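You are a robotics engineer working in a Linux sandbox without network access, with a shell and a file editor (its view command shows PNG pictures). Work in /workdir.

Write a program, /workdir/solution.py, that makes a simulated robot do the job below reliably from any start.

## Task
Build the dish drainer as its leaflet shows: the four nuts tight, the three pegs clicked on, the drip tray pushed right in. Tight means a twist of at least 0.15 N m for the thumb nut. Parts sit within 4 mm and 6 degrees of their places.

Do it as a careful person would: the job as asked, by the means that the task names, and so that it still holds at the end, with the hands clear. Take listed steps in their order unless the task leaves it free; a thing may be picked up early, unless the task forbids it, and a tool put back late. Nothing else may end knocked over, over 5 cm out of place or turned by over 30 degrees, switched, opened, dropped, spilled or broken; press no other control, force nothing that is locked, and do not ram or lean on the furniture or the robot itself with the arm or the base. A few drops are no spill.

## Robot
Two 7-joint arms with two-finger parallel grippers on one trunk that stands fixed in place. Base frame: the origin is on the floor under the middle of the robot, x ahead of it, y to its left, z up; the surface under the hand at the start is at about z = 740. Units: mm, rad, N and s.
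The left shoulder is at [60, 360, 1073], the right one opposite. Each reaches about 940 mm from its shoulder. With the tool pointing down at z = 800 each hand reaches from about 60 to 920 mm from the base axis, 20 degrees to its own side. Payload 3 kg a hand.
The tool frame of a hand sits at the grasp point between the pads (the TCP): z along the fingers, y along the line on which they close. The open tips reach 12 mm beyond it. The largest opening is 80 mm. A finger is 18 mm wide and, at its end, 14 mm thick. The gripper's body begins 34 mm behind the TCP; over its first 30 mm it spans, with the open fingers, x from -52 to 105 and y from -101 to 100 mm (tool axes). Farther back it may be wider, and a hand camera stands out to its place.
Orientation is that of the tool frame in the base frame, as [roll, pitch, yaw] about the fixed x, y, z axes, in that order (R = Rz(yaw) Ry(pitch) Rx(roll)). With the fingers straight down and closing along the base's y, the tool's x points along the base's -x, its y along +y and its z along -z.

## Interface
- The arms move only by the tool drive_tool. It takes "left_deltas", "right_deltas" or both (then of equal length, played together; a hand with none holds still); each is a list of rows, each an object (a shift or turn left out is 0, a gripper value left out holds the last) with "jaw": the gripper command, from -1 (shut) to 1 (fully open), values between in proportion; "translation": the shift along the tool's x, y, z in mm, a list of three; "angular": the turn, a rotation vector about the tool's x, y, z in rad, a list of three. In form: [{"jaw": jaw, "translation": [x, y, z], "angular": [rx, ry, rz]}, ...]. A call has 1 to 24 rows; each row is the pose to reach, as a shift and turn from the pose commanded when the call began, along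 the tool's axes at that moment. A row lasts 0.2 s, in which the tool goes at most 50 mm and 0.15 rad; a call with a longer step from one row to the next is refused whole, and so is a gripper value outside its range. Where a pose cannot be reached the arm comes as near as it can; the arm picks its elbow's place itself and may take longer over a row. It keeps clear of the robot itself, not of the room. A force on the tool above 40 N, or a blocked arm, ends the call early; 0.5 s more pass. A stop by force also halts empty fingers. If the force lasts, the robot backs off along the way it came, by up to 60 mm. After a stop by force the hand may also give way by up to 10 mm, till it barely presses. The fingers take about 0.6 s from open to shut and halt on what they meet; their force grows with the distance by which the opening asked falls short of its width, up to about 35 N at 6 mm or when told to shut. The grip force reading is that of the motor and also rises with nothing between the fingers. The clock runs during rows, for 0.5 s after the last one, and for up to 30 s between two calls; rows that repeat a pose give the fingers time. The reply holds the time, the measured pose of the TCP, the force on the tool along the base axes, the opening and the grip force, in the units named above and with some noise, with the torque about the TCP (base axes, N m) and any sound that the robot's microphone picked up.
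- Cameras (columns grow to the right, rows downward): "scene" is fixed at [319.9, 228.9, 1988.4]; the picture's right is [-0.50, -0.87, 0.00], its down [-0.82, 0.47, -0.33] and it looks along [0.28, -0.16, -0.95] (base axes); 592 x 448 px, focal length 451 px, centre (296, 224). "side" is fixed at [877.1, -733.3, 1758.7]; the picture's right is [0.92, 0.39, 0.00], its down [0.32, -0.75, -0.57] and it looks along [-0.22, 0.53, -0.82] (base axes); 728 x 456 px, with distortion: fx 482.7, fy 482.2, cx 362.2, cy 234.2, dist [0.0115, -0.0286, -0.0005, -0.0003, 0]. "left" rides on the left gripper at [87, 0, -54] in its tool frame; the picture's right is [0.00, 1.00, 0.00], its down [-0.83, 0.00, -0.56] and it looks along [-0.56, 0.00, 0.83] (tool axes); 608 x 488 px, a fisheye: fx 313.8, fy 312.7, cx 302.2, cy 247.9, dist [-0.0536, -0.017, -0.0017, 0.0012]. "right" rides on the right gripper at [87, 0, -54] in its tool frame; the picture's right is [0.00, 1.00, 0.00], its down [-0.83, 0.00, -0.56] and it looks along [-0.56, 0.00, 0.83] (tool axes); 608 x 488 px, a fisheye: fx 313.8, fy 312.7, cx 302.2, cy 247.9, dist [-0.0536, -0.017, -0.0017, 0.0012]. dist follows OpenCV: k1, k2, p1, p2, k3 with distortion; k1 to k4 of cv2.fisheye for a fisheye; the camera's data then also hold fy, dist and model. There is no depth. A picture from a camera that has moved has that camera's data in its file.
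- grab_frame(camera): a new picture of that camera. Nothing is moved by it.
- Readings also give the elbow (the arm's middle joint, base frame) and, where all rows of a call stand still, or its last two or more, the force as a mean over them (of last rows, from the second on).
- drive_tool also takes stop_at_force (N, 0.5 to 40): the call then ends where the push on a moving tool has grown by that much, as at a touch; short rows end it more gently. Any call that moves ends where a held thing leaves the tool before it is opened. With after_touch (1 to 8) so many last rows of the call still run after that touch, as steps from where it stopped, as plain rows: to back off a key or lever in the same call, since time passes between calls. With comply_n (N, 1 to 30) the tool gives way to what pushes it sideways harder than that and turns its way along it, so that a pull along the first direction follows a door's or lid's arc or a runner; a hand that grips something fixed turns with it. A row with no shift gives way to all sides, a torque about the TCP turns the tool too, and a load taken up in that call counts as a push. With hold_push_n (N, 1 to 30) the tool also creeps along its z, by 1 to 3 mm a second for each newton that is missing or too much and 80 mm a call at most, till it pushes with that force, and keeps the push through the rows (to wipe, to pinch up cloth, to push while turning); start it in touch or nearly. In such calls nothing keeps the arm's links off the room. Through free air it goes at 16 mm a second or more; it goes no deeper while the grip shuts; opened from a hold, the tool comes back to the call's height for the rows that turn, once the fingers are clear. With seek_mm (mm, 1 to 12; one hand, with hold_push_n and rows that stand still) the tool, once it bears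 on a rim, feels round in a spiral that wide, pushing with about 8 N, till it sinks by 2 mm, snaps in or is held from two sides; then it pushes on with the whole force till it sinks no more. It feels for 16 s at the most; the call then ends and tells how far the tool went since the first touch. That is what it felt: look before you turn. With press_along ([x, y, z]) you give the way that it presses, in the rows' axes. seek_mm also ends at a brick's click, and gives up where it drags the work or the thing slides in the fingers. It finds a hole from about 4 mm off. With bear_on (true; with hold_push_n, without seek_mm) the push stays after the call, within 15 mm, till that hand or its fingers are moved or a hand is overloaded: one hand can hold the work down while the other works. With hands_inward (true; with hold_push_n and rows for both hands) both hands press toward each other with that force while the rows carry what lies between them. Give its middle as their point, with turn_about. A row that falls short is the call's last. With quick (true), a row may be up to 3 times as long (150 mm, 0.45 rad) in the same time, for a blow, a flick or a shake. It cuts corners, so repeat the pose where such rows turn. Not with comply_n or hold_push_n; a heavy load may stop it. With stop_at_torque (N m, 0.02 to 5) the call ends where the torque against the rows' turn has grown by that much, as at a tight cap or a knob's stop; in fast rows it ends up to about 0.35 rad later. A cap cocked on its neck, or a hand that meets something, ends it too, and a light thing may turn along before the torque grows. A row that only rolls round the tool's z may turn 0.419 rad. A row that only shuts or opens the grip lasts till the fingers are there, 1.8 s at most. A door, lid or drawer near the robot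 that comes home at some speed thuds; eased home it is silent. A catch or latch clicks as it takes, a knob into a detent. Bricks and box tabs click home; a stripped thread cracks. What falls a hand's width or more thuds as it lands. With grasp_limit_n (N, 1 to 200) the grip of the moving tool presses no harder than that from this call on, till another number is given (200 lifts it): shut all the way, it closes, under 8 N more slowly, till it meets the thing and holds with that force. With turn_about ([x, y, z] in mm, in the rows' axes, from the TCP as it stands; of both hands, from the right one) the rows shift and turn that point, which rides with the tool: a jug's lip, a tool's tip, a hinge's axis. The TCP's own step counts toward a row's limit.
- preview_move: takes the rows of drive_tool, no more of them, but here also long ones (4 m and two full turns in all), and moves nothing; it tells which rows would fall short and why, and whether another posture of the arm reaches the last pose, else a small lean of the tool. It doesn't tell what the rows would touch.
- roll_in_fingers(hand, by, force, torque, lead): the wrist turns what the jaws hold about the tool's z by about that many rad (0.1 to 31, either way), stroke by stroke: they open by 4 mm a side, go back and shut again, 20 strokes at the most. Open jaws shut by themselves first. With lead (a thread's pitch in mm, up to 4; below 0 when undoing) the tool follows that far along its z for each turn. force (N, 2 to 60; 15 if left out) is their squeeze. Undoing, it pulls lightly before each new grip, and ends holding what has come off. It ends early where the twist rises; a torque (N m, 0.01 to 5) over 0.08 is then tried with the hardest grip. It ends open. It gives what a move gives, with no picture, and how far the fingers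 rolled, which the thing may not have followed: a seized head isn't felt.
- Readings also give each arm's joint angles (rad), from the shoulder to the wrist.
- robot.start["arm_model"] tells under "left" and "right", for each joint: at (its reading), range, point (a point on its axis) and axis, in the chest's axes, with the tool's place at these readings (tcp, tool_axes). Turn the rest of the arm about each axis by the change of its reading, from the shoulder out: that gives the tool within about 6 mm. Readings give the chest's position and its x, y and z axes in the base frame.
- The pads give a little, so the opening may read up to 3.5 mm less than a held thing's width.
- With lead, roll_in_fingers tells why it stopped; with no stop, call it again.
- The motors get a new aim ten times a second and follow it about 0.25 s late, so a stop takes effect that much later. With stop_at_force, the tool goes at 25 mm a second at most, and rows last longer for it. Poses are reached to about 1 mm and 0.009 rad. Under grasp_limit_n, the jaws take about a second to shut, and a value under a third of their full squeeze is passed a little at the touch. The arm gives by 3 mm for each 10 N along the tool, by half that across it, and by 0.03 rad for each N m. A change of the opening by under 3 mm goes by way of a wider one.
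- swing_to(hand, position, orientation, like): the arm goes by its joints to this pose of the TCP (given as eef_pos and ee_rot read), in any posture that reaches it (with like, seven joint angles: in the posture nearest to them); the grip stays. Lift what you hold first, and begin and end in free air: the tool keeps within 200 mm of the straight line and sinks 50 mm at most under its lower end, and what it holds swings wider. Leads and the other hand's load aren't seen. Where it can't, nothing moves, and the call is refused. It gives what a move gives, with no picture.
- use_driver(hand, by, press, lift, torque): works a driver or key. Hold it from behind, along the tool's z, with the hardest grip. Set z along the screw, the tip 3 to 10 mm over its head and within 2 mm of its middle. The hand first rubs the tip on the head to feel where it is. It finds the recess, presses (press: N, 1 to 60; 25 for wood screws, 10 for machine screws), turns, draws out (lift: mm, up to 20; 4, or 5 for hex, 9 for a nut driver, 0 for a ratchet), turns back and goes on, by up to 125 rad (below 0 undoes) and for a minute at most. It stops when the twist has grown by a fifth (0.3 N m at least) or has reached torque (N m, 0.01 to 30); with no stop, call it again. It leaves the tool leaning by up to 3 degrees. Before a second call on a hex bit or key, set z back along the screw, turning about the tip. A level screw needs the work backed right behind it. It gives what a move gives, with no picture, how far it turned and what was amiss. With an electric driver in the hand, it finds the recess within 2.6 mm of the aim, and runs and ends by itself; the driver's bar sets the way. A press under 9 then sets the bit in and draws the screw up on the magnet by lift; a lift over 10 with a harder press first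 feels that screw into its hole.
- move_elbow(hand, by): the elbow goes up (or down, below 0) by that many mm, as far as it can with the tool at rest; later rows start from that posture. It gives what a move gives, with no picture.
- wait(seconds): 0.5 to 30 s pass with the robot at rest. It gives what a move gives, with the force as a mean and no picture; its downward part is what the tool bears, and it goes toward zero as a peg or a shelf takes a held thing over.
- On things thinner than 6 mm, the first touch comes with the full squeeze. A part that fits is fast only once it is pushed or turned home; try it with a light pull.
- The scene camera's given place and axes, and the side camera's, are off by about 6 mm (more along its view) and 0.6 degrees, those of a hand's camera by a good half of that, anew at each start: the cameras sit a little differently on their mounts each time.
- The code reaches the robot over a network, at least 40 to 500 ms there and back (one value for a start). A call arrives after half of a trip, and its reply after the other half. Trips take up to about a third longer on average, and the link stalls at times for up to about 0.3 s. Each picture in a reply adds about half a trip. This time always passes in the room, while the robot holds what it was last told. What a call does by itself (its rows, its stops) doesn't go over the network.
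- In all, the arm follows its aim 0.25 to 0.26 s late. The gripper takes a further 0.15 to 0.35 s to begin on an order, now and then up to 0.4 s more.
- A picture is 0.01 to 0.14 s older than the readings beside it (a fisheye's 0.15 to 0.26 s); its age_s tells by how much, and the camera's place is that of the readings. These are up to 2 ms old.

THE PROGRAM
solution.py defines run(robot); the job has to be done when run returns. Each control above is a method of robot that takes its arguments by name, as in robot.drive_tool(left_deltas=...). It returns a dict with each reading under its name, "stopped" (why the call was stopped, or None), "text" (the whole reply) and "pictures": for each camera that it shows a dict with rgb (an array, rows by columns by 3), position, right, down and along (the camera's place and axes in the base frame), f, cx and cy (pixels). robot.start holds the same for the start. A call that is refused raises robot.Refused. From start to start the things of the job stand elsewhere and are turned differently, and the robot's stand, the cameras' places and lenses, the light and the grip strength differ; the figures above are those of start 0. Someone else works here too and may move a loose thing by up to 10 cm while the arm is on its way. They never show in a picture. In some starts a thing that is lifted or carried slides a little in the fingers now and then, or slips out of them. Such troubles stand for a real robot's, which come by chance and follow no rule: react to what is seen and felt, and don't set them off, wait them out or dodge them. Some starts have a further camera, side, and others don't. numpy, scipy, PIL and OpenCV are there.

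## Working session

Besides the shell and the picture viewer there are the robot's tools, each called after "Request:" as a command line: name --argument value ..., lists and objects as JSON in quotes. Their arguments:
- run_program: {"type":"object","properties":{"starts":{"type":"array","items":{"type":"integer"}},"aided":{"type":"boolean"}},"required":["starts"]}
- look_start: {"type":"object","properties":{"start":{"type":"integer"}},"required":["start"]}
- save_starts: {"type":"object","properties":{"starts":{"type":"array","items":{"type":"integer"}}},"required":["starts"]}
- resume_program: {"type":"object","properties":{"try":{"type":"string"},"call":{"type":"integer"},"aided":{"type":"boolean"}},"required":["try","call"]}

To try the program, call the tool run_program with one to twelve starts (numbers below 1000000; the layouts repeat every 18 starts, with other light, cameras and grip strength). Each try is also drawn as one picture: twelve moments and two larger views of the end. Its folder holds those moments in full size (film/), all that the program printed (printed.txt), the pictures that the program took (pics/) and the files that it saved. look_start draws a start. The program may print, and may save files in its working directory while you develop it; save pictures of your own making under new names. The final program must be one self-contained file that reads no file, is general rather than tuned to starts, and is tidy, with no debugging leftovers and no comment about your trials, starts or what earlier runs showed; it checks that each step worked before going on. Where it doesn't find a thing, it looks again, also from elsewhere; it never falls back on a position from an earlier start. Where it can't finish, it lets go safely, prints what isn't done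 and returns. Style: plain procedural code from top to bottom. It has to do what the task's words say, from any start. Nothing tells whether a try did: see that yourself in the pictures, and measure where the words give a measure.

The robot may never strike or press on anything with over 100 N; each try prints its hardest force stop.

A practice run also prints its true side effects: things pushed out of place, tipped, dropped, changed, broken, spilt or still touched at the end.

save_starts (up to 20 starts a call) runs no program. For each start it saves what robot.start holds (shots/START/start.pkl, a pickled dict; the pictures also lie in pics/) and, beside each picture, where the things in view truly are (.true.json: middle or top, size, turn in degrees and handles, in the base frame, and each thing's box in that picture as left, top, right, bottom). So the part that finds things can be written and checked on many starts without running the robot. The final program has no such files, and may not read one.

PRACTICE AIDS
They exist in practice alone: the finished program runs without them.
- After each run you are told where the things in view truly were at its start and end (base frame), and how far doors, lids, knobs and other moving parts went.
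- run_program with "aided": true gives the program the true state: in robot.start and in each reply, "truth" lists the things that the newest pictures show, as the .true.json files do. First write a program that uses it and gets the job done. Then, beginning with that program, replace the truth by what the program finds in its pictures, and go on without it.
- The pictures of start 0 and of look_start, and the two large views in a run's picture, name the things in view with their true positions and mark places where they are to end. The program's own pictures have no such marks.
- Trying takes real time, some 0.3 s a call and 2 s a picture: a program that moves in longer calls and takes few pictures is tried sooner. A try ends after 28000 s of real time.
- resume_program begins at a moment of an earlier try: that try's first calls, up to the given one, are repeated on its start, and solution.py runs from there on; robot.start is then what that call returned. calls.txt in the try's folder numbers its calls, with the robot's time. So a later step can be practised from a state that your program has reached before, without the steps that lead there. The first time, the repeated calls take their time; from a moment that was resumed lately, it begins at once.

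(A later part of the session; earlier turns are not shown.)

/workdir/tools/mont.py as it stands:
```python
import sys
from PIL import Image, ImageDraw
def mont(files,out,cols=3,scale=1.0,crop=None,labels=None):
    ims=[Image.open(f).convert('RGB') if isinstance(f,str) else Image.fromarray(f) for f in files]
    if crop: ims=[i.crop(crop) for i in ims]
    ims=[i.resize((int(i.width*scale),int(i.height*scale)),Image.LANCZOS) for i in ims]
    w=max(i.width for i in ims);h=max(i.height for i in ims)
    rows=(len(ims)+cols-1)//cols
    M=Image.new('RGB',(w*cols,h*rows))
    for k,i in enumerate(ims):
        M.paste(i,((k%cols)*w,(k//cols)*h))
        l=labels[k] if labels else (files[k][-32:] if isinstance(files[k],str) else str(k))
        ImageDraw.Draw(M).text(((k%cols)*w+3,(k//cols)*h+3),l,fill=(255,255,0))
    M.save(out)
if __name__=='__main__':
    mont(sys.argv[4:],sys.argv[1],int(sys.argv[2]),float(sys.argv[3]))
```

Request:
run_program --starts '[10]' --aided true

```text
start 10: the program ran to its end; ended at 123 s after 95 calls; force stops 0; side effects: none; picture: runs/004_start10/film.png
truly, at the start (base frame, mm): drainer frame middle [736.0, 56.0, 776.0], turned 2.0 degrees; drainer drip tray middle [415.0, 489.0, 760.0], turned -88.0 degrees; square post middle [639.0, -195.0, 831.0], turned -90.0 degrees; square post middle [639.0, -285.0, 831.0], turned -90.0 degrees; square post middle [719.0, -195.0, 831.0], turned -90.0 degrees; square post middle [719.0, -285.0, 831.0], turned -90.0 degrees; upper basket middle [655.0, 499.0, 774.0], turned -88.0 degrees; drainer cutlery cup middle [517.0, -305.0, 798.0], turned 10.0 degrees; thumb nut middle [415.0, -83.0, 749.0], turned -102.0 degrees; thumb nut middle [294.0, -202.0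, 753.0], turned -90.0 degrees; thumb nut middle [389.0, -253.0, 757.0], turned 106.0 degrees; thumb nut middle [332.0, -385.0, 757.0], turned -86.0 degrees; glass peg middle [447.0, -78.0, 750.0], turned -80.0 degrees; glass peg middle [456.0, -205.0, 779.0], turned -134.0 degrees; glass peg middle [422.0, -336.0, 779.0], turned -66.0 degrees; parts board middle [539.0, -265.0, 759.0], turned -90.0 degrees
truly, at the end (base frame, mm): drainer frame middle [736.0, 56.0, 776.0], turned 2.0 degrees; drainer drip tray middle [415.0, 489.0, 760.0], turned -88.0 degrees; square post middle [639.0, -195.0, 831.0], turned -90.0 degrees; square post middle [639.0, -285.0, 831.0], turned -90.0 degrees; square post middle [719.0, -195.0, 831.0], turned -90.0 degrees; square post middle [719.0, -285.0, 831.0], turned -90.0 degrees; upper basket middle [655.0, 499.0, 774.0], turned -88.0 degrees; drainer cutlery cup middle [517.0, -305.0, 798.0], turned 10.0 degrees; thumb nut middle [415.0, -83.0, 749.0], turned -102.0 degrees; thumb nut middle [294.0, -202.0, 753.0], turned -90.0 degrees; thumb nut middle [389.0, -253.0, 757.0], turned 106.0 degrees; thumb nut middle [332.0, -385.0, 757.0], turned -86.0 degrees; glass peg middle [447.0, -78.0, 750.0], turned -80.0 degrees; glass peg middle [456.0, -205.0, 779.0], turned -134.0 degrees; glass peg middle [422.0, -336.0, 779.0], turned -66.0 degrees; parts board middle [539.0, -265.0, 759.0], turned -90.0 degrees
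, 496.9, 877.8] [-2.288, -0.487, 2.047, 2.32, 0.689, 0.709, -0.75]
basket_tabs2 [547. 430. 851.] [547.0, 430.0, 851.5] [-2.386, -0.351, 2.407, 2.477, 1.356, 0.208, -1.22]
basket_tabs3 [576. 393. 877.] [574.5, 391.4, 875.3] [-1.977, -0.656, 1.93, 2.283, 0.894, 0.82, 0.386]
basket_end [655. 363. 918.] [653.7, 364.2, 917.9] [-2.047, -0.815, 1.902, 1.983, 0.911, 1.056, 0.997]
frame_top [ 641.   56. 1023.] [640.3, 54.4, 1019.9] [-1.958, -0.689, 2.171, 1.494, 0.606, 1.438, 0.138]
frame_a [563.  56. 918.] [563.5, 55.3, 918.2] [-1.646, -0.569, 2.128, 2.033, 0.632, 0.89, 0.129]
frame_sock [593. 140. 860.] [595.2, 142.7, 861.0] [-1.95, -0.693, 2.248, 1.943, 0.693, 1.031, -0.08]
frame_end [502.  56. 854.] [502.1, 55.6, 853.8] [-1.449, -0.609, 2.302, 2.414, 0.981, 0.0, 0.042]
frame_back [682. 162. 908.] [681.1, 161.7, 908.6] [-2.149, -0.663, 2.354, 1.78, 0.576, 0.939, -1.084]
frame_back2 [700. 167. 908.] [701.8, 165.4, 907.9] [-2.271, -0.677, 2.461, 1.695, 0.504, 0.955, -1.578]
frame_front [656. -71. 925.] [658.6, -69.6, 925.6] [0.237, 0.524, 0.244, 1.733, -0.154, 0.904, -0.503]
frame_front2 [573. -57. 849.] [571.6, -56.5, 848.1] [0.255, 0.442, 0.258, 2.278, -0.04, 0.101, -0.274]
frame_holder [799.   6. 891.] [800.1, 6.1, 891.5] [0.316, 1.011, 0.222, 1.056, -0.148, 0.84, -0.201]
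post_a [ 648. -195.  962.] [649.3, -194.6, 960.8] [0.188, 0.314, 0.091, 1.946, -0.038, 0.887, 0.3]
post_b [ 565. -195.  933.] [564.6, -196.0, 933.0] [0.323, 0.11, -0.133, 2.428, -1.532, 0.099, 1.702]
cup_a [ 539. -305.  924.] [539.4, -306.1, 923.4] [0.485, 0.218, -0.394, 2.169, 0.124, 1.126, 0.016]
cup_b [ 459. -305.  920.] [459.4, -303.7, 917.1] [0.457, -0.204, -0.358, 2.813, -0.248, 0.36, 0.321]
peg_a [ 464. -205.  852.] [466.5, -206.6, 852.2] [0.606, 0.113, -0.232, 2.621, 0.049, 0.407, 0.332]
peg_lying [461. -78. 804.] [459.0, -75.6, 803.4] [0.738, 0.363, -0.103, 2.414, 0.11, 0.374, 0.545]
peg_lying2 [452. -91. 804.] [451.9, -93.1, 805.1] [0.805, 0.333, -0.18, 2.47, 0.155, 0.351, 1.712]
peg_lying3 [452. -65. 804.] [451.4, -66.5, 806.0] [0.703, 0.351, -0.052, 2.423, 0.052, 0.368, -0.618]
nut_a [ 403. -253.  814.] [402.8, -251.5, 812.5] [0.475, 0.101, -0.152, 2.838, 0.059, 0.204, 0.262]
nut_side [ 308. -202.  807.] [308.0, -202.2, 805.5] [0.621, 0.021, -0.038, 3.032, 0.066, 0.089, 0.52]
nut_side2 [ 299. -189.  807.] [298.9, -188.5, 806.8] [-0.274, 0.021, 0.846, 3.028, -0.162, 0.103, -0.483]
nut_side3 [ 299. -215.  807.] [298.9, -214.7, 806.6] [-0.93, -0.195, 1.782, 2.985, 1.04, 0.232, 1.047]
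```

```bash
cd /workdir; cat > tools/snaps.py <<'E'
import glob,sys,pickle,os
import numpy as np
sys.path.insert(0,os.path.dirname(__file__))
from mont import mont
def load(run):
    out={}
    for f in sorted(glob.glob(f'{run}/snap_*.pkl')):
        out[os.path.basename(f)[5:-4]]=pickle.load(open(f,'rb'))
    return out
if __name__=='__main__':
    D=load(sys.argv[1]); keys=[k for k in D if any(a in k for a in sys.argv[4:])] if len(sys.argv)>4 else list(D)
    g=lambda im:(255*(im/255.)**0.75).astype(np.uint8)
    mont([g(D[k]['pic']['rgb'][::-1,::-1] if D[k]['pic'].get('model')=='fisheye' else D[k]['pic']['rgb']) for k in keys],os.environ.get('O','view/a.png'),int(sys.argv[2]),float(sys.argv[3]),labels=keys)
E
O=view/a.png python3 tools/snaps.py runs/004_start10 3 1.0 tray basket_top; O=view/b.png python3 tools/snaps.py runs/004_start10 3 1.0 basket_tabs basket_end frame_top frame_a; O=view/c.png python3 tools/snaps.py runs/004_start10 3 1.0 frame_sock frame_end frame_back frame_front frame_hold; head -12 runs/004_start10/printed.txt
```

```text
tray_top [456. 489. 997.] [455.5, 486.9, 999.2] [-0.079, 0.047, -0.168, 2.173, -0.131, 1.503, -0.194]
tray_a [367. 489. 905.] [367.0, 489.2, 905.5] [-0.155, -0.339, -0.286, 2.923, -0.182, 0.555, -0.272]
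tray_handle [307. 492. 838.] [306.9, 492.2, 838.9] [-1.588, -0.784, 1.527, 2.972, 1.365, 0.801, -1.356]
tray_handle2 [309. 489. 838.] [309.2, 490.4, 837.2] [-1.604, -0.871, 1.562, 2.958, 1.403, 0.888, -0.318]
tray_handle3 [310. 483. 847.] [309.1, 483.5, 846.4] [-1.534, -0.923, 1.513, 2.978, 1.398, 0.946, 0.241]
basket_top [663. 499. 990.] [666.0, 498.9, 990.6] [-2.642, -0.857, 2.107, 1.375, 0.508, 1.691, -0.548]
basket_tabs [551. 499. 877.] [552.9, 496.9, 877.8] [-2.288, -0.487, 2.047, 2.32, 0.689, 0.709, -0.75]
basket_tabs2 [547. 430. 851.] [547.0, 430.0, 851.5] [-2.386, -0.351, 2.407, 2.477, 1.356, 0.208, -1.22]
basket_tabs3 [576. 393. 877.] [574.5, 391.4, 875.3] [-1.977, -0.656, 1.93, 2.283, 0.894, 0.82, 0.386]
basket_end [655. 363. 918.] [653.7, 364.2, 917.9] [-2.047, -0.815, 1.902, 1.983, 0.911, 1.056, 0.997]
frame_top [ 641.   56. 1023.] [640.3, 54.4, 1019.9] [-1.958, -0.689, 2.171, 1.494, 0.606, 1.438, 0.138]
frame_a [563.  56. 918.] [563.5, 55.3, 918.2] [-1.646, -0.569, 2.128, 2.033, 0.632, 0.89, 0.129]
```

View /workdir/view/a.png

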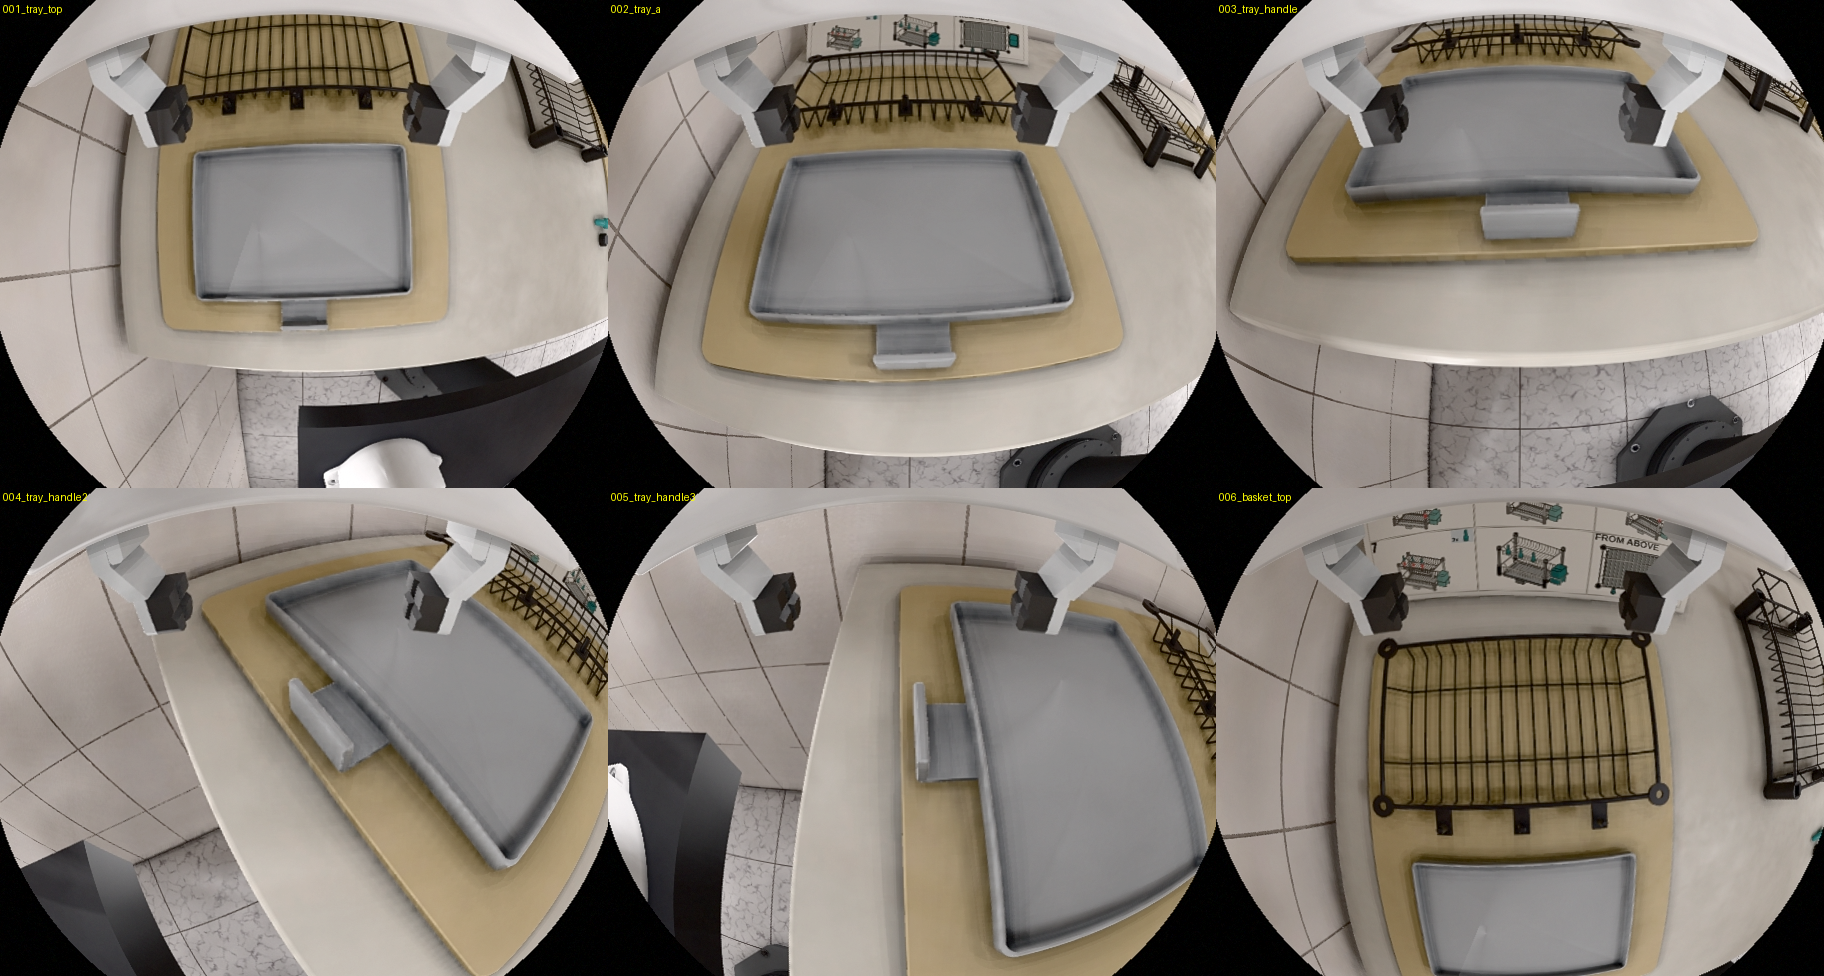

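View /workdir/view/b.png

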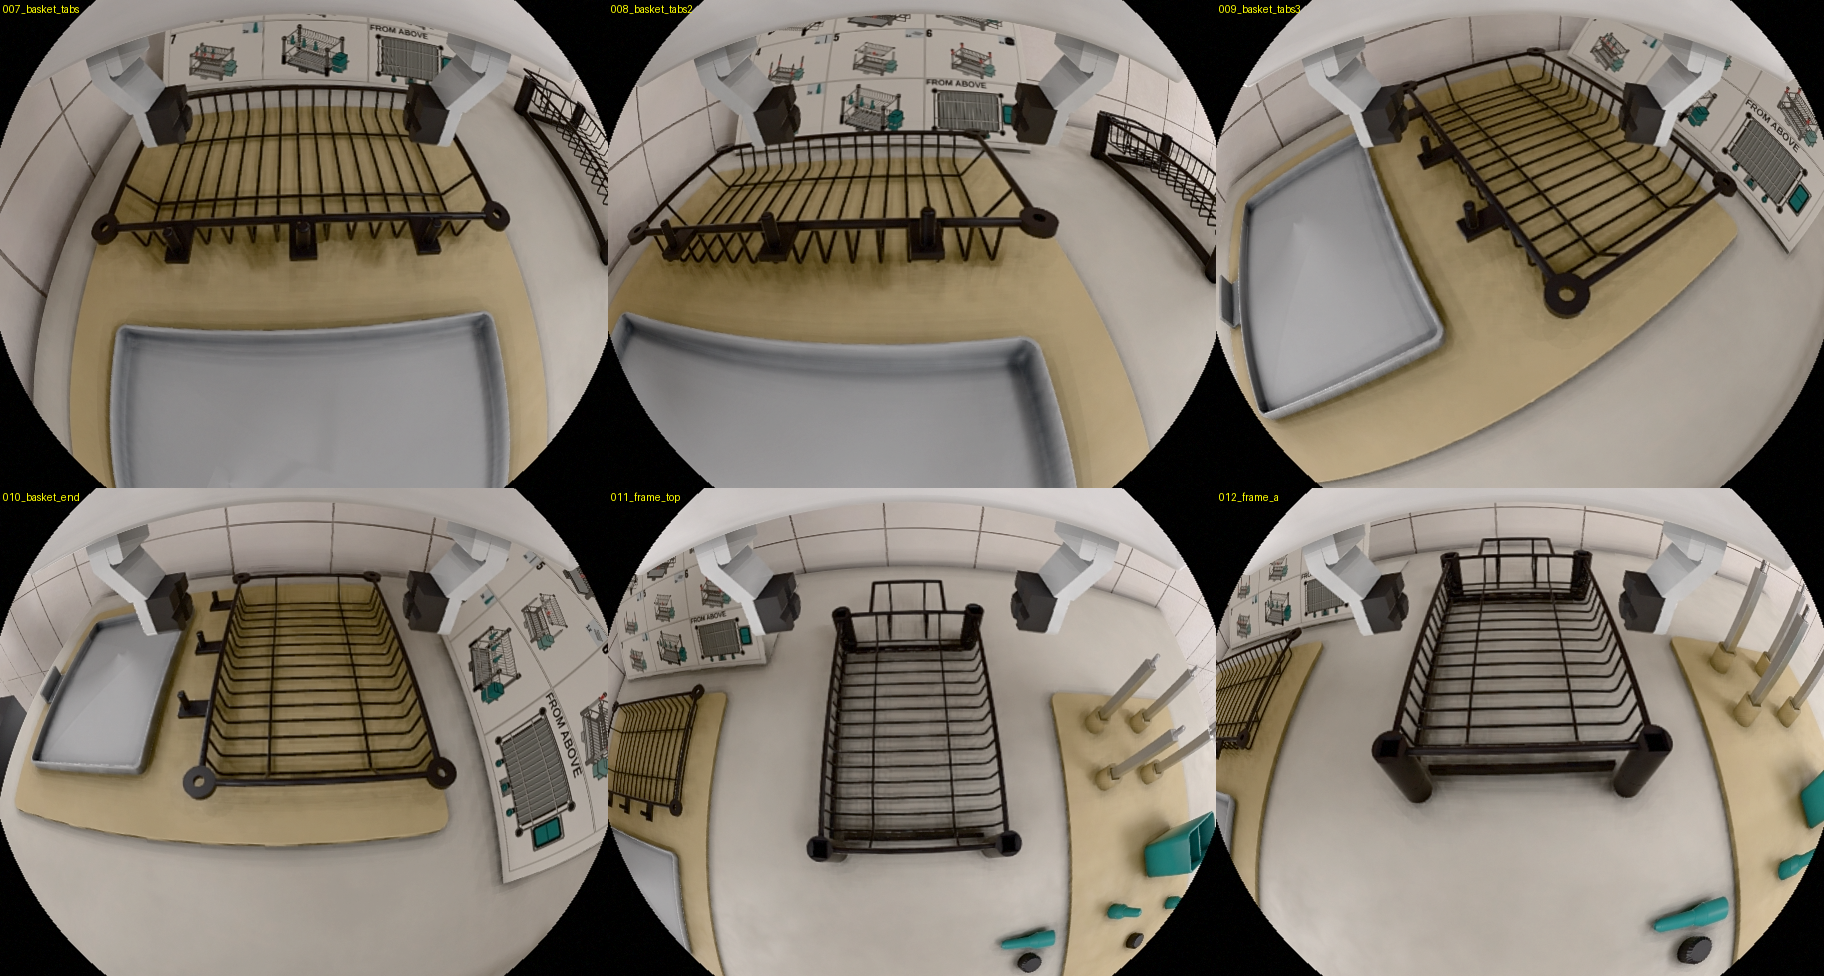

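View /workdir/view/c.png

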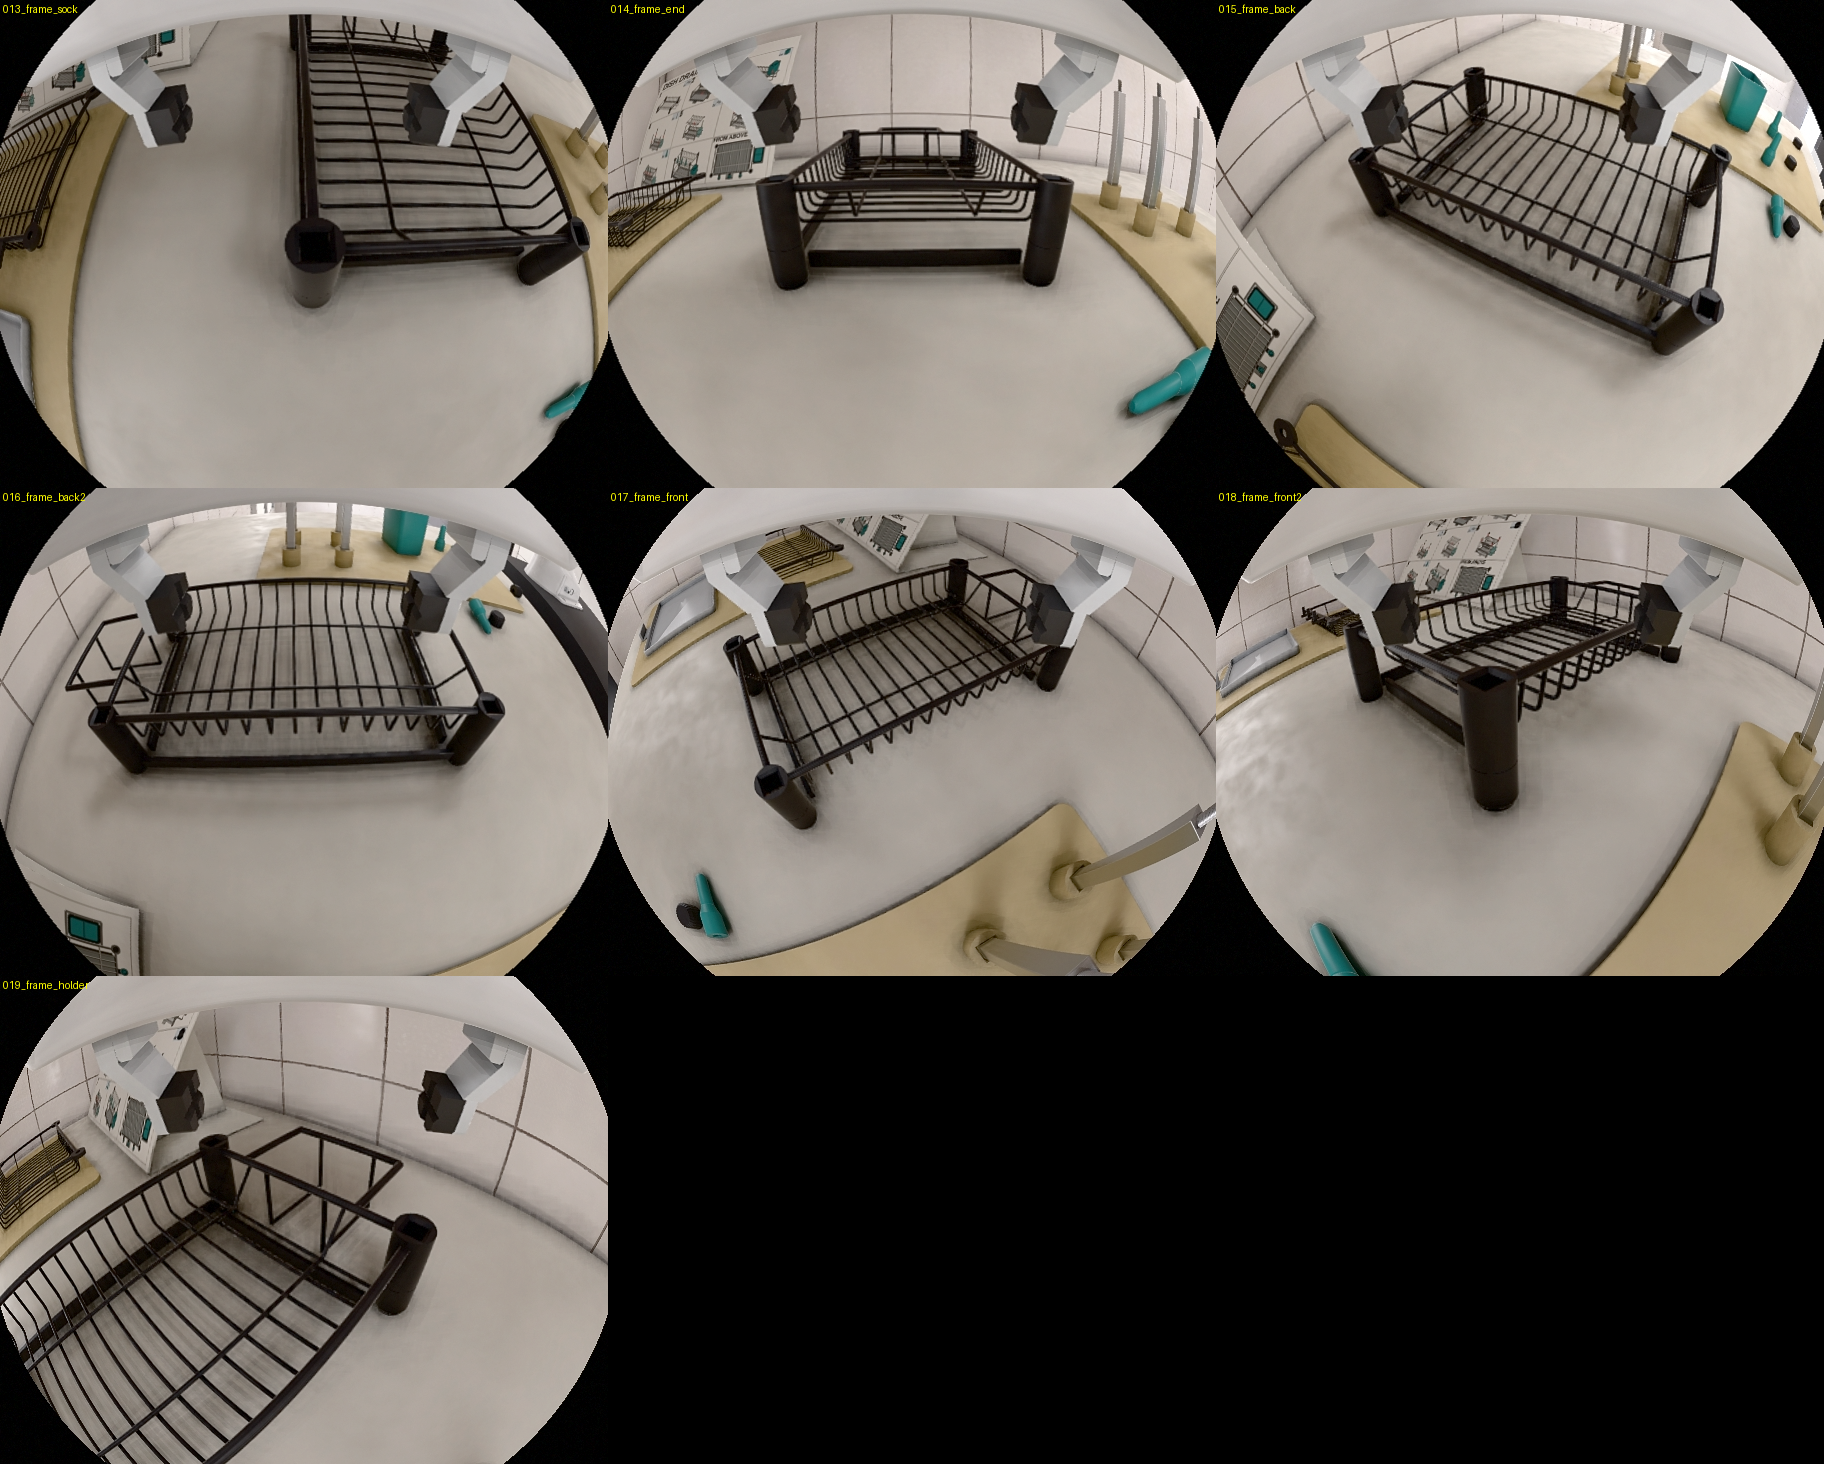

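```bash
cd /workdir; python3 - <<'E'
import sys; sys.path.insert(0,'tools')
from snaps import *
D=load('runs/004_start10')
keys=[k for k in D if any(a in k for a in ['post','cup','peg','nut'])]
g=lambda im:(255*(im/255.)**0.7).astype(np.uint8)
mont([g(D[k]['pic']['rgb'][::-1,::-1][130:350,190:420]) for k in keys],'view/a.png',4,2,labels=keys)
E
```

```text
(no output)
```

View /workdir/view/a.png

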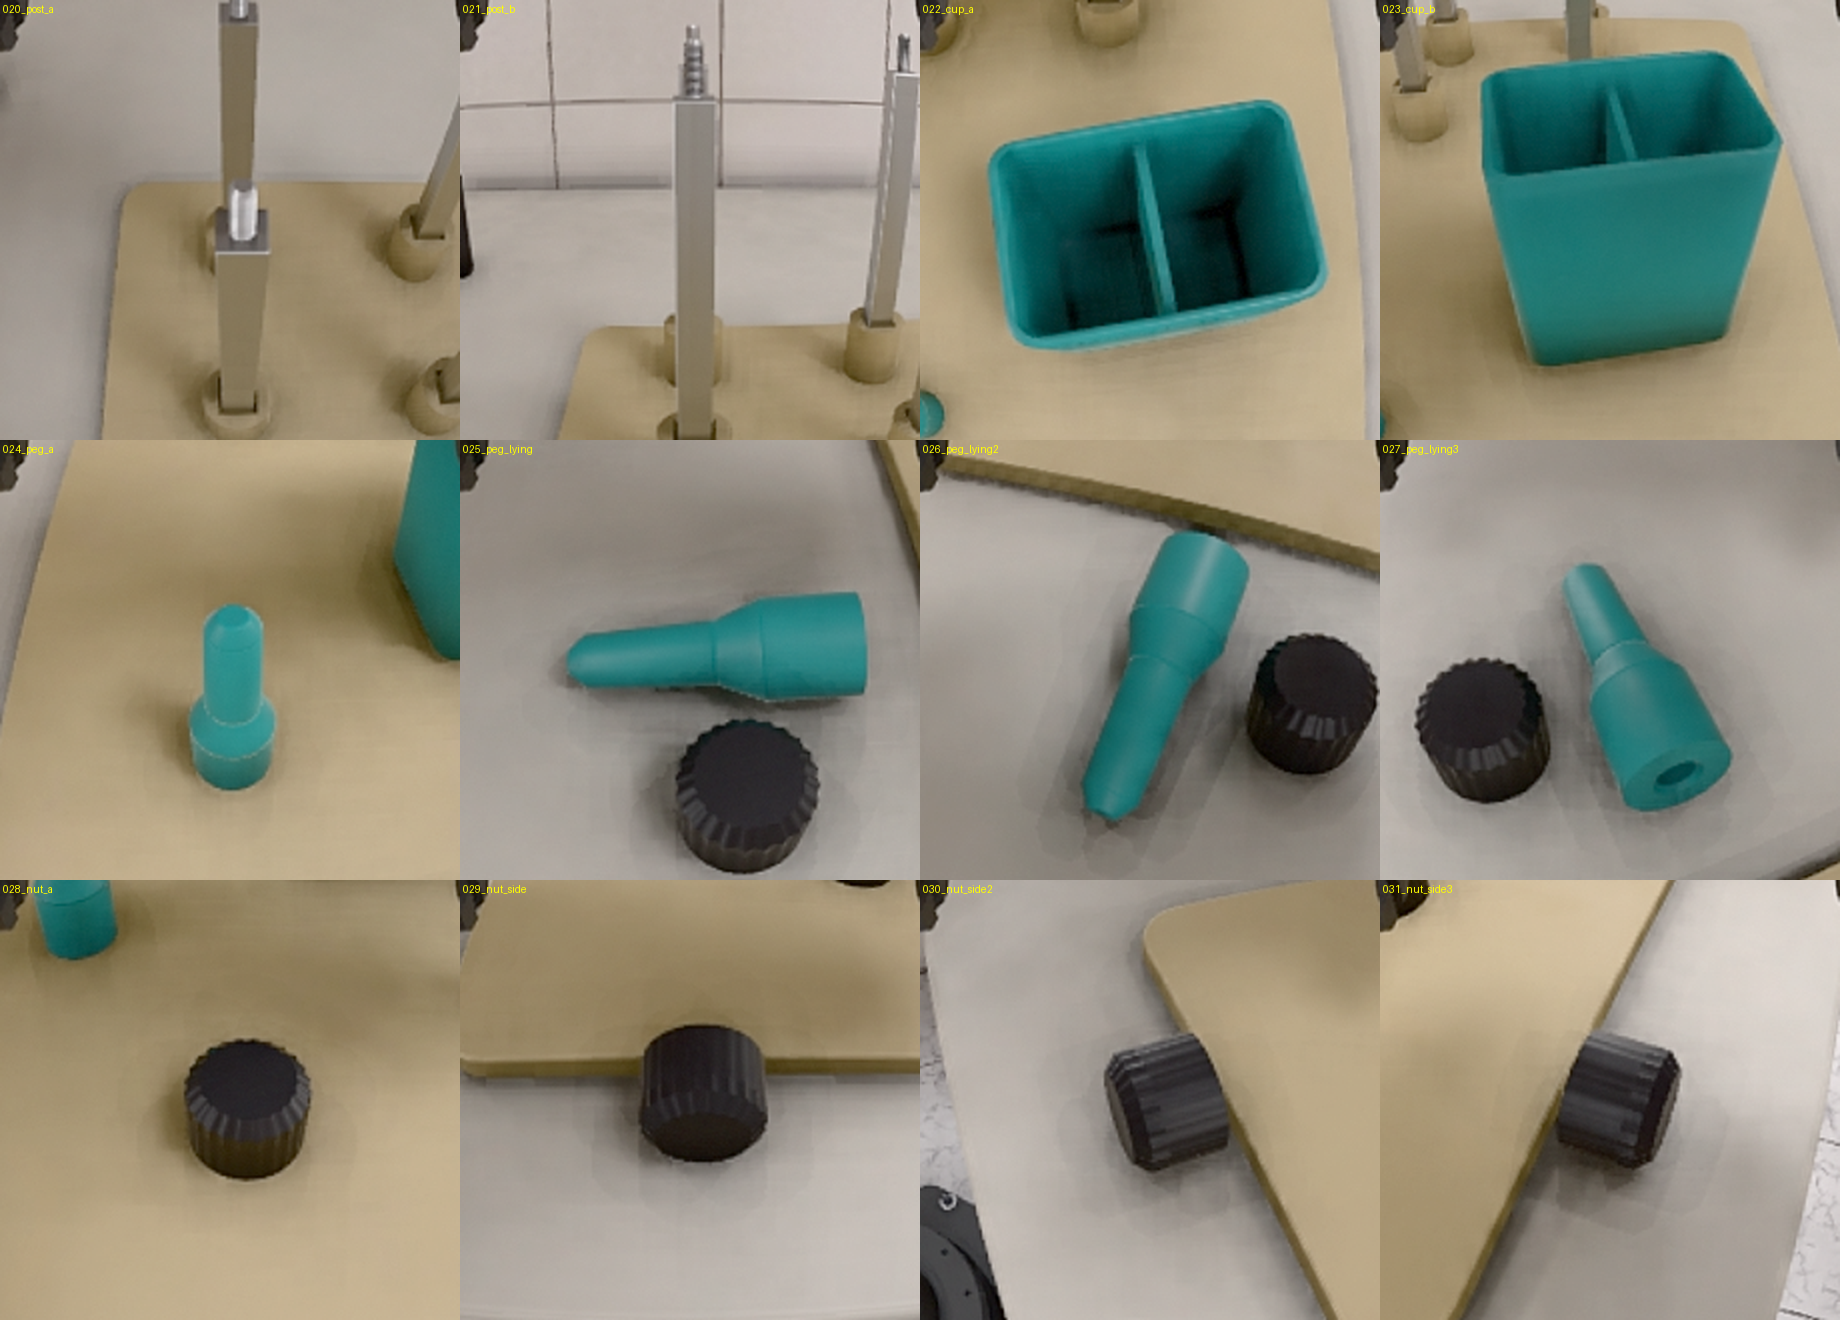

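```bash
cd /workdir; cat > tools/geo.py <<'E'
import numpy as np, cv2
from scipy.spatial.transform import Rotation as Rot
def Rz(a):
    c,s=np.cos(a),np.sin(a); return np.array([[c,-s,0],[s,c,0],[0,0,1.]])
def axes(pic):
    M=np.array([pic['right'],pic['down'],pic['along']],float)
    u,_,vt=np.linalg.svd(M); return u@vt
def cam(pic,corr=None):
    M=axes(pic); c=np.array(pic['position'],float)
    if corr is not None:
        c=c+M.T@corr[:3]; M=Rot.from_rotvec(corr[3:6]).as_matrix().T@M
    return c,M
def project(pic,P,corr=None):
    c,M=cam(pic,corr)
    q=(np.asarray(P,float)-c)@M.T
    f=pic['f'];fy=pic.get('fy',f)
    if pic.get('model')=='fisheye':
        r=np.hypot(q[...,0],q[...,1])+1e-9; th=np.arctan2(r,q[...,2]); k=pic['dist']; t2=th*th
        td=th*(1+t2*(k[0]+t2*(k[1]+t2*(k[2]+t2*k[3]))))
        x=q[...,0]*td/r;y=q[...,1]*td/r
    else:
        x=q[...,0]/q[...,2];y=q[...,1]/q[...,2]
        if 'dist' in pic:
            k=pic['dist'];r2=x*x+y*y;g=1+r2*(k[0]+r2*(k[1]+r2*k[4]))
            x,y=x*g+2*k[2]*x*y+k[3]*(r2+2*x*x),y*g+k[2]*(r2+2*y*y)+2*k[3]*x*y
    return np.stack([x*f+pic['cx'],y*fy+pic['cy']],-1)
def rays(pic,uv,corr=None):
    c,M=cam(pic,corr); uv=np.asarray(uv,float)
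    x=(uv[...,0]-pic['cx'])/pic['f'];y=(uv[...,1]-pic['cy'])/pic.get('fy',pic['f'])
    if pic.get('model')=='fisheye':
        td=np.hypot(x,y)+1e-9;th=td.copy();k=pic['dist']
        for _ in range(12):
            t2=th*th; th=td/(1+t2*(k[0]+t2*(k[1]+t2*(k[2]+t2*k[3]))))
        d=np.stack([x/td*np.sin(th),y/td*np.sin(th),np.cos(th)],-1)
    else:
        d=np.stack([x,y,np.ones_like(x)],-1); d/=np.linalg.norm(d,axis=-1,keepdims=True)
    return c,d@M
def plane_view(pic,o,ex,ey,ur,vr,res,corr=None,grid=10,gamma=0.6):
    u=np.arange(ur[0],ur[1],res);v=np.arange(vr[1],vr[0],-res)
    U,V=np.meshgrid(u,v)
    P=np.array(o,float)+U[...,None]*np.array(ex,float)+V[...,None]*np.array(ey,float)
    uv=project(pic,P,corr).astype(np.float32)
    im=cv2.remap(pic['rgb'],uv[...,0],uv[...,1],cv2.INTER_CUBIC)
    im=(255*(im/255.)**gamma).astype(np.uint8).copy()
    if grid:
        for a in np.arange(np.ceil(ur[0]/grid)*grid,ur[1],grid):
            x=int(round((a-ur[0])/res)); cv2.line(im,(x,0),(x,6),(255,0,0),1); 
            if round(a/grid)%2==0: cv2.putText(im,'%d'%a,(x-10,26),0,0.36,(255,0,0),1)
            for b in np.arange(np.ceil(vr[0]/grid)*grid,vr[1],grid):
                y=int(round((vr[1]-b)/res)); im[max(y-1,0):y+1,max(x-1,0):x+1]=(255,0,0)
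        for b in np.arange(np.ceil(vr[0]/grid)*grid,vr[1],grid):
            y=int(round((vr[1]-b)/res))
            if round(b/grid)%2==0: cv2.putText(im,'%d'%b,(2,y+4),0,0.36,(255,0,0),1)
    return im
E
cat > tools/ba.py <<'E'
import sys; sys.path.insert(0,'tools')
from snaps import load
from geo import *
from scipy.optimize import least_squares
def matches(pics):
    sift=cv2.SIFT_create(contrastThreshold=0.02)
    F=[]
    for p in pics:
        g=cv2.cvtColor(p['rgb'],cv2.COLOR_RGB2GRAY); m=np.zeros_like(g); cv2.circle(m,(int(p['cx']),int(p['cy'])),285,255,-1); m[400:]=0; m[335:,80:210]=0; m[335:,400:530]=0
        g=cv2.resize(g,None,fx=2,fy=2,interpolation=cv2.INTER_CUBIC); m=cv2.resize(m,None,fx=2,fy=2)
        k,d=sift.detectAndCompute(g,m); F.append(((np.array([a.pt for a in k])-0.25+0.5)/2-0.5,d))
    out=[]
    bf=cv2.BFMatcher()
    for i in range(len(pics)):
        for j in range(i):
            mm=[a for a,b in bf.knnMatch(F[i][1],F[j][1],k=2) if a.distance<0.7*b.distance]
            if len(mm)<5: continue
            a=F[i][0][[m.queryIdx for m in mm]];b=F[j][0][[m.trainIdx for m in mm]]
            e=epi(pics[i],pics[j],a,b,None)
            ok=np.abs(e)<6
            if ok.sum()>4: out.append((i,j,a[ok],b[ok]))
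    return out
def epi(p,q,a,b,corr,dp=0):
    c1,d1=rays(p,a+dp,corr);c2,d2=rays(q,b+dp,corr)
    t=c2-c1;t=t/np.linalg.norm(t)
    n1=np.cross(t,d1);n2=np.cross(t,d2)
    return p['f']*np.sum(n1*d2,1)/np.sqrt((n1**2).sum(1)+(n2**2).sum(1))
if __name__=='__main__':
    D=load(sys.argv[1]);K=list(D)
    for hand,keys in (('left',K[:16]),('right',K[16:31])):
        pics=[D[k]['pic'] for k in keys]
        M=matches(pics);print(hand,len(M),sum(len(m[2]) for m in M))
        f=lambda x:np.concatenate([epi(pics[i],pics[j],a,b,x) for i,j,a,b in M])
        print('before',np.median(np.abs(f(np.zeros(6)))))
        r=least_squares(f,np.zeros(6),loss='cauchy',f_scale=0.4,x_scale=[1,1,1,.003,.003,.003]);print(r.x.round(4),np.median(np.abs(r.fun)))
        for i,j,a,b in M:
            if len(a)>40: e=epi(pics[i],pics[j],a,b,r.x);print(keys[i],keys[j],len(a),np.median(e).round(2),np.median(np.abs(e)).round(2))
        for k in keys[:5]:
            d=D[k];p=np.array(d['read'][hand+'_eef_pos']);R=Rot.from_euler('xyz',d['read'][hand+'_ee_rot']).as_matrix()
            print((R.T@(d['pic']['position']-p)).round(2),(axes(d['pic'])@R).round(4).ravel())
E
python3 tools/ba.py runs/004_start10
```

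```text
left 36 941
before 0.8790637382353588
[-3.6389e+00 -4.5942e+00 -1.0665e+00 -2.4000e-03  1.4000e-03 -3.2000e-03] 0.2066804200806789
003_tray_handle 002_tray_a 125 0.03 0.08
004_tray_handle2 002_tray_a 66 -0.01 0.08
004_tray_handle2 003_tray_handle 65 0.13 0.14
005_tray_handle3 001_tray_top 49 0.05 0.14
010_basket_end 009_basket_tabs3 158 -0.15 0.16
012_frame_a 011_frame_top 44 -0.11 0.41
[ 86.27  -0.13 -53.42] [ 1.400e-03  1.000e+00  1.200e-03 -8.261e-01  1.900e-03 -5.635e-01
 -5.635e-01 -2.000e-04  8.261e-01]
[ 86.11  -0.2  -53.36] [ 7.000e-04  1.000e+00 -9.000e-04 -8.262e-01  1.000e-04 -5.634e-01
 -5.634e-01  1.100e-03  8.262e-01]
[ 86.19   0.14 -53.55] [-3.000e-04  1.000e+00 -1.000e-04 -8.267e-01 -3.000e-04 -5.626e-01
 -5.626e-01 -0.000e+00  8.267e-01]
[ 8.653e+01 -5.000e-02 -5.364e+01] [-0.000e+00  1.000e+00  1.400e-03 -8.269e-01  8.000e-04 -5.623e-01
 -5.623e-01 -1.200e-03  8.269e-01]
[ 86.72  -0.76 -53.35] [ 4.000e-04  1.000e+00  4.000e-04 -8.267e-01  6.000e-04 -5.627e-01
 -5.627e-01 -1.000e-04  8.267e-01]
right 22 452
before 1.4996602290599883
[ 0.6666 -0.0598  1.3523 -0.0023  0.0047  0.0026] 0.376444905558294
020_post_a 017_frame_front 45 0.02 0.4
030_nut_side2 029_nut_side 47 -0.02 0.08
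031_nut_side3 029_nut_side 44 0.13 0.17
031_nut_side3 030_nut_side2 53 -0.04 0.11
[ 86.58  -0.41 -53.83] [ 1.000e-04  1.000e+00  7.000e-04 -8.259e-01  5.000e-04 -5.638e-01
 -5.638e-01 -6.000e-04  8.259e-01]
[ 86.37  -0.37 -53.88] [ 6.000e-04  1.000e+00  9.000e-04 -8.269e-01  1.000e-03 -5.624e-01
 -5.624e-01 -4.000e-04  8.269e-01]
[ 86.53  -0.47 -53.96] [ 6.000e-04  1.000e+00 -6.000e-04 -8.265e-01  2.000e-04 -5.630e-01
 -5.630e-01  8.000e-04  8.265e-01]
[ 86.26  -0.22 -53.84] [ 1.300e-03  1.000e+00 -2.000e-04 -8.268e-01  1.000e-03 -5.625e-01
 -5.625e-01  9.000e-04  8.268e-01]
[ 86.15  -0.13 -53.75] [ 5.000e-04  1.000e+00 -3.000e-04 -8.266e-01  2.000e-04 -5.628e-01
 -5.628e-01  5.000e-04  8.266e-01]
```

```bash
cd /workdir; python3 - <<'E'
import sys; sys.path.insert(0,'tools')
from snaps import *
from geo import *
D=load('runs/004_start10');K=list(D)
cl=np.array([-3.6389e+00,-4.5942e+00,-1.0665e+00,-2.4000e-03,1.4000e-03,-3.2000e-03])
R=Rz(np.radians(2));o=np.array([736,56,740.])-R@[28.5,0,0]
a=plane_view(D[K[10]]['pic'],o+[0,0,66],R[:,0],R[:,1],(-170,230),(-110,110),0.3,cl)
b=plane_view(D[K[15]]['pic'],o+R@[0,85,0],R[:,0],(0,0,1),(-170,230),(-10,90),0.3,cl)
c=plane_view(D[K[13]]['pic'],o+R@[-140,0,0],R[:,1],(0,0,1),(-110,110),(-10,90),0.3*220/400,cl)
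w=min(i.shape[1] for i in (a,b,c))
cv2.imwrite('view/a.png',np.vstack([i[:,:w] for i in (a,b,c)])[...,::-1])
E
```

```text
(no output)
```

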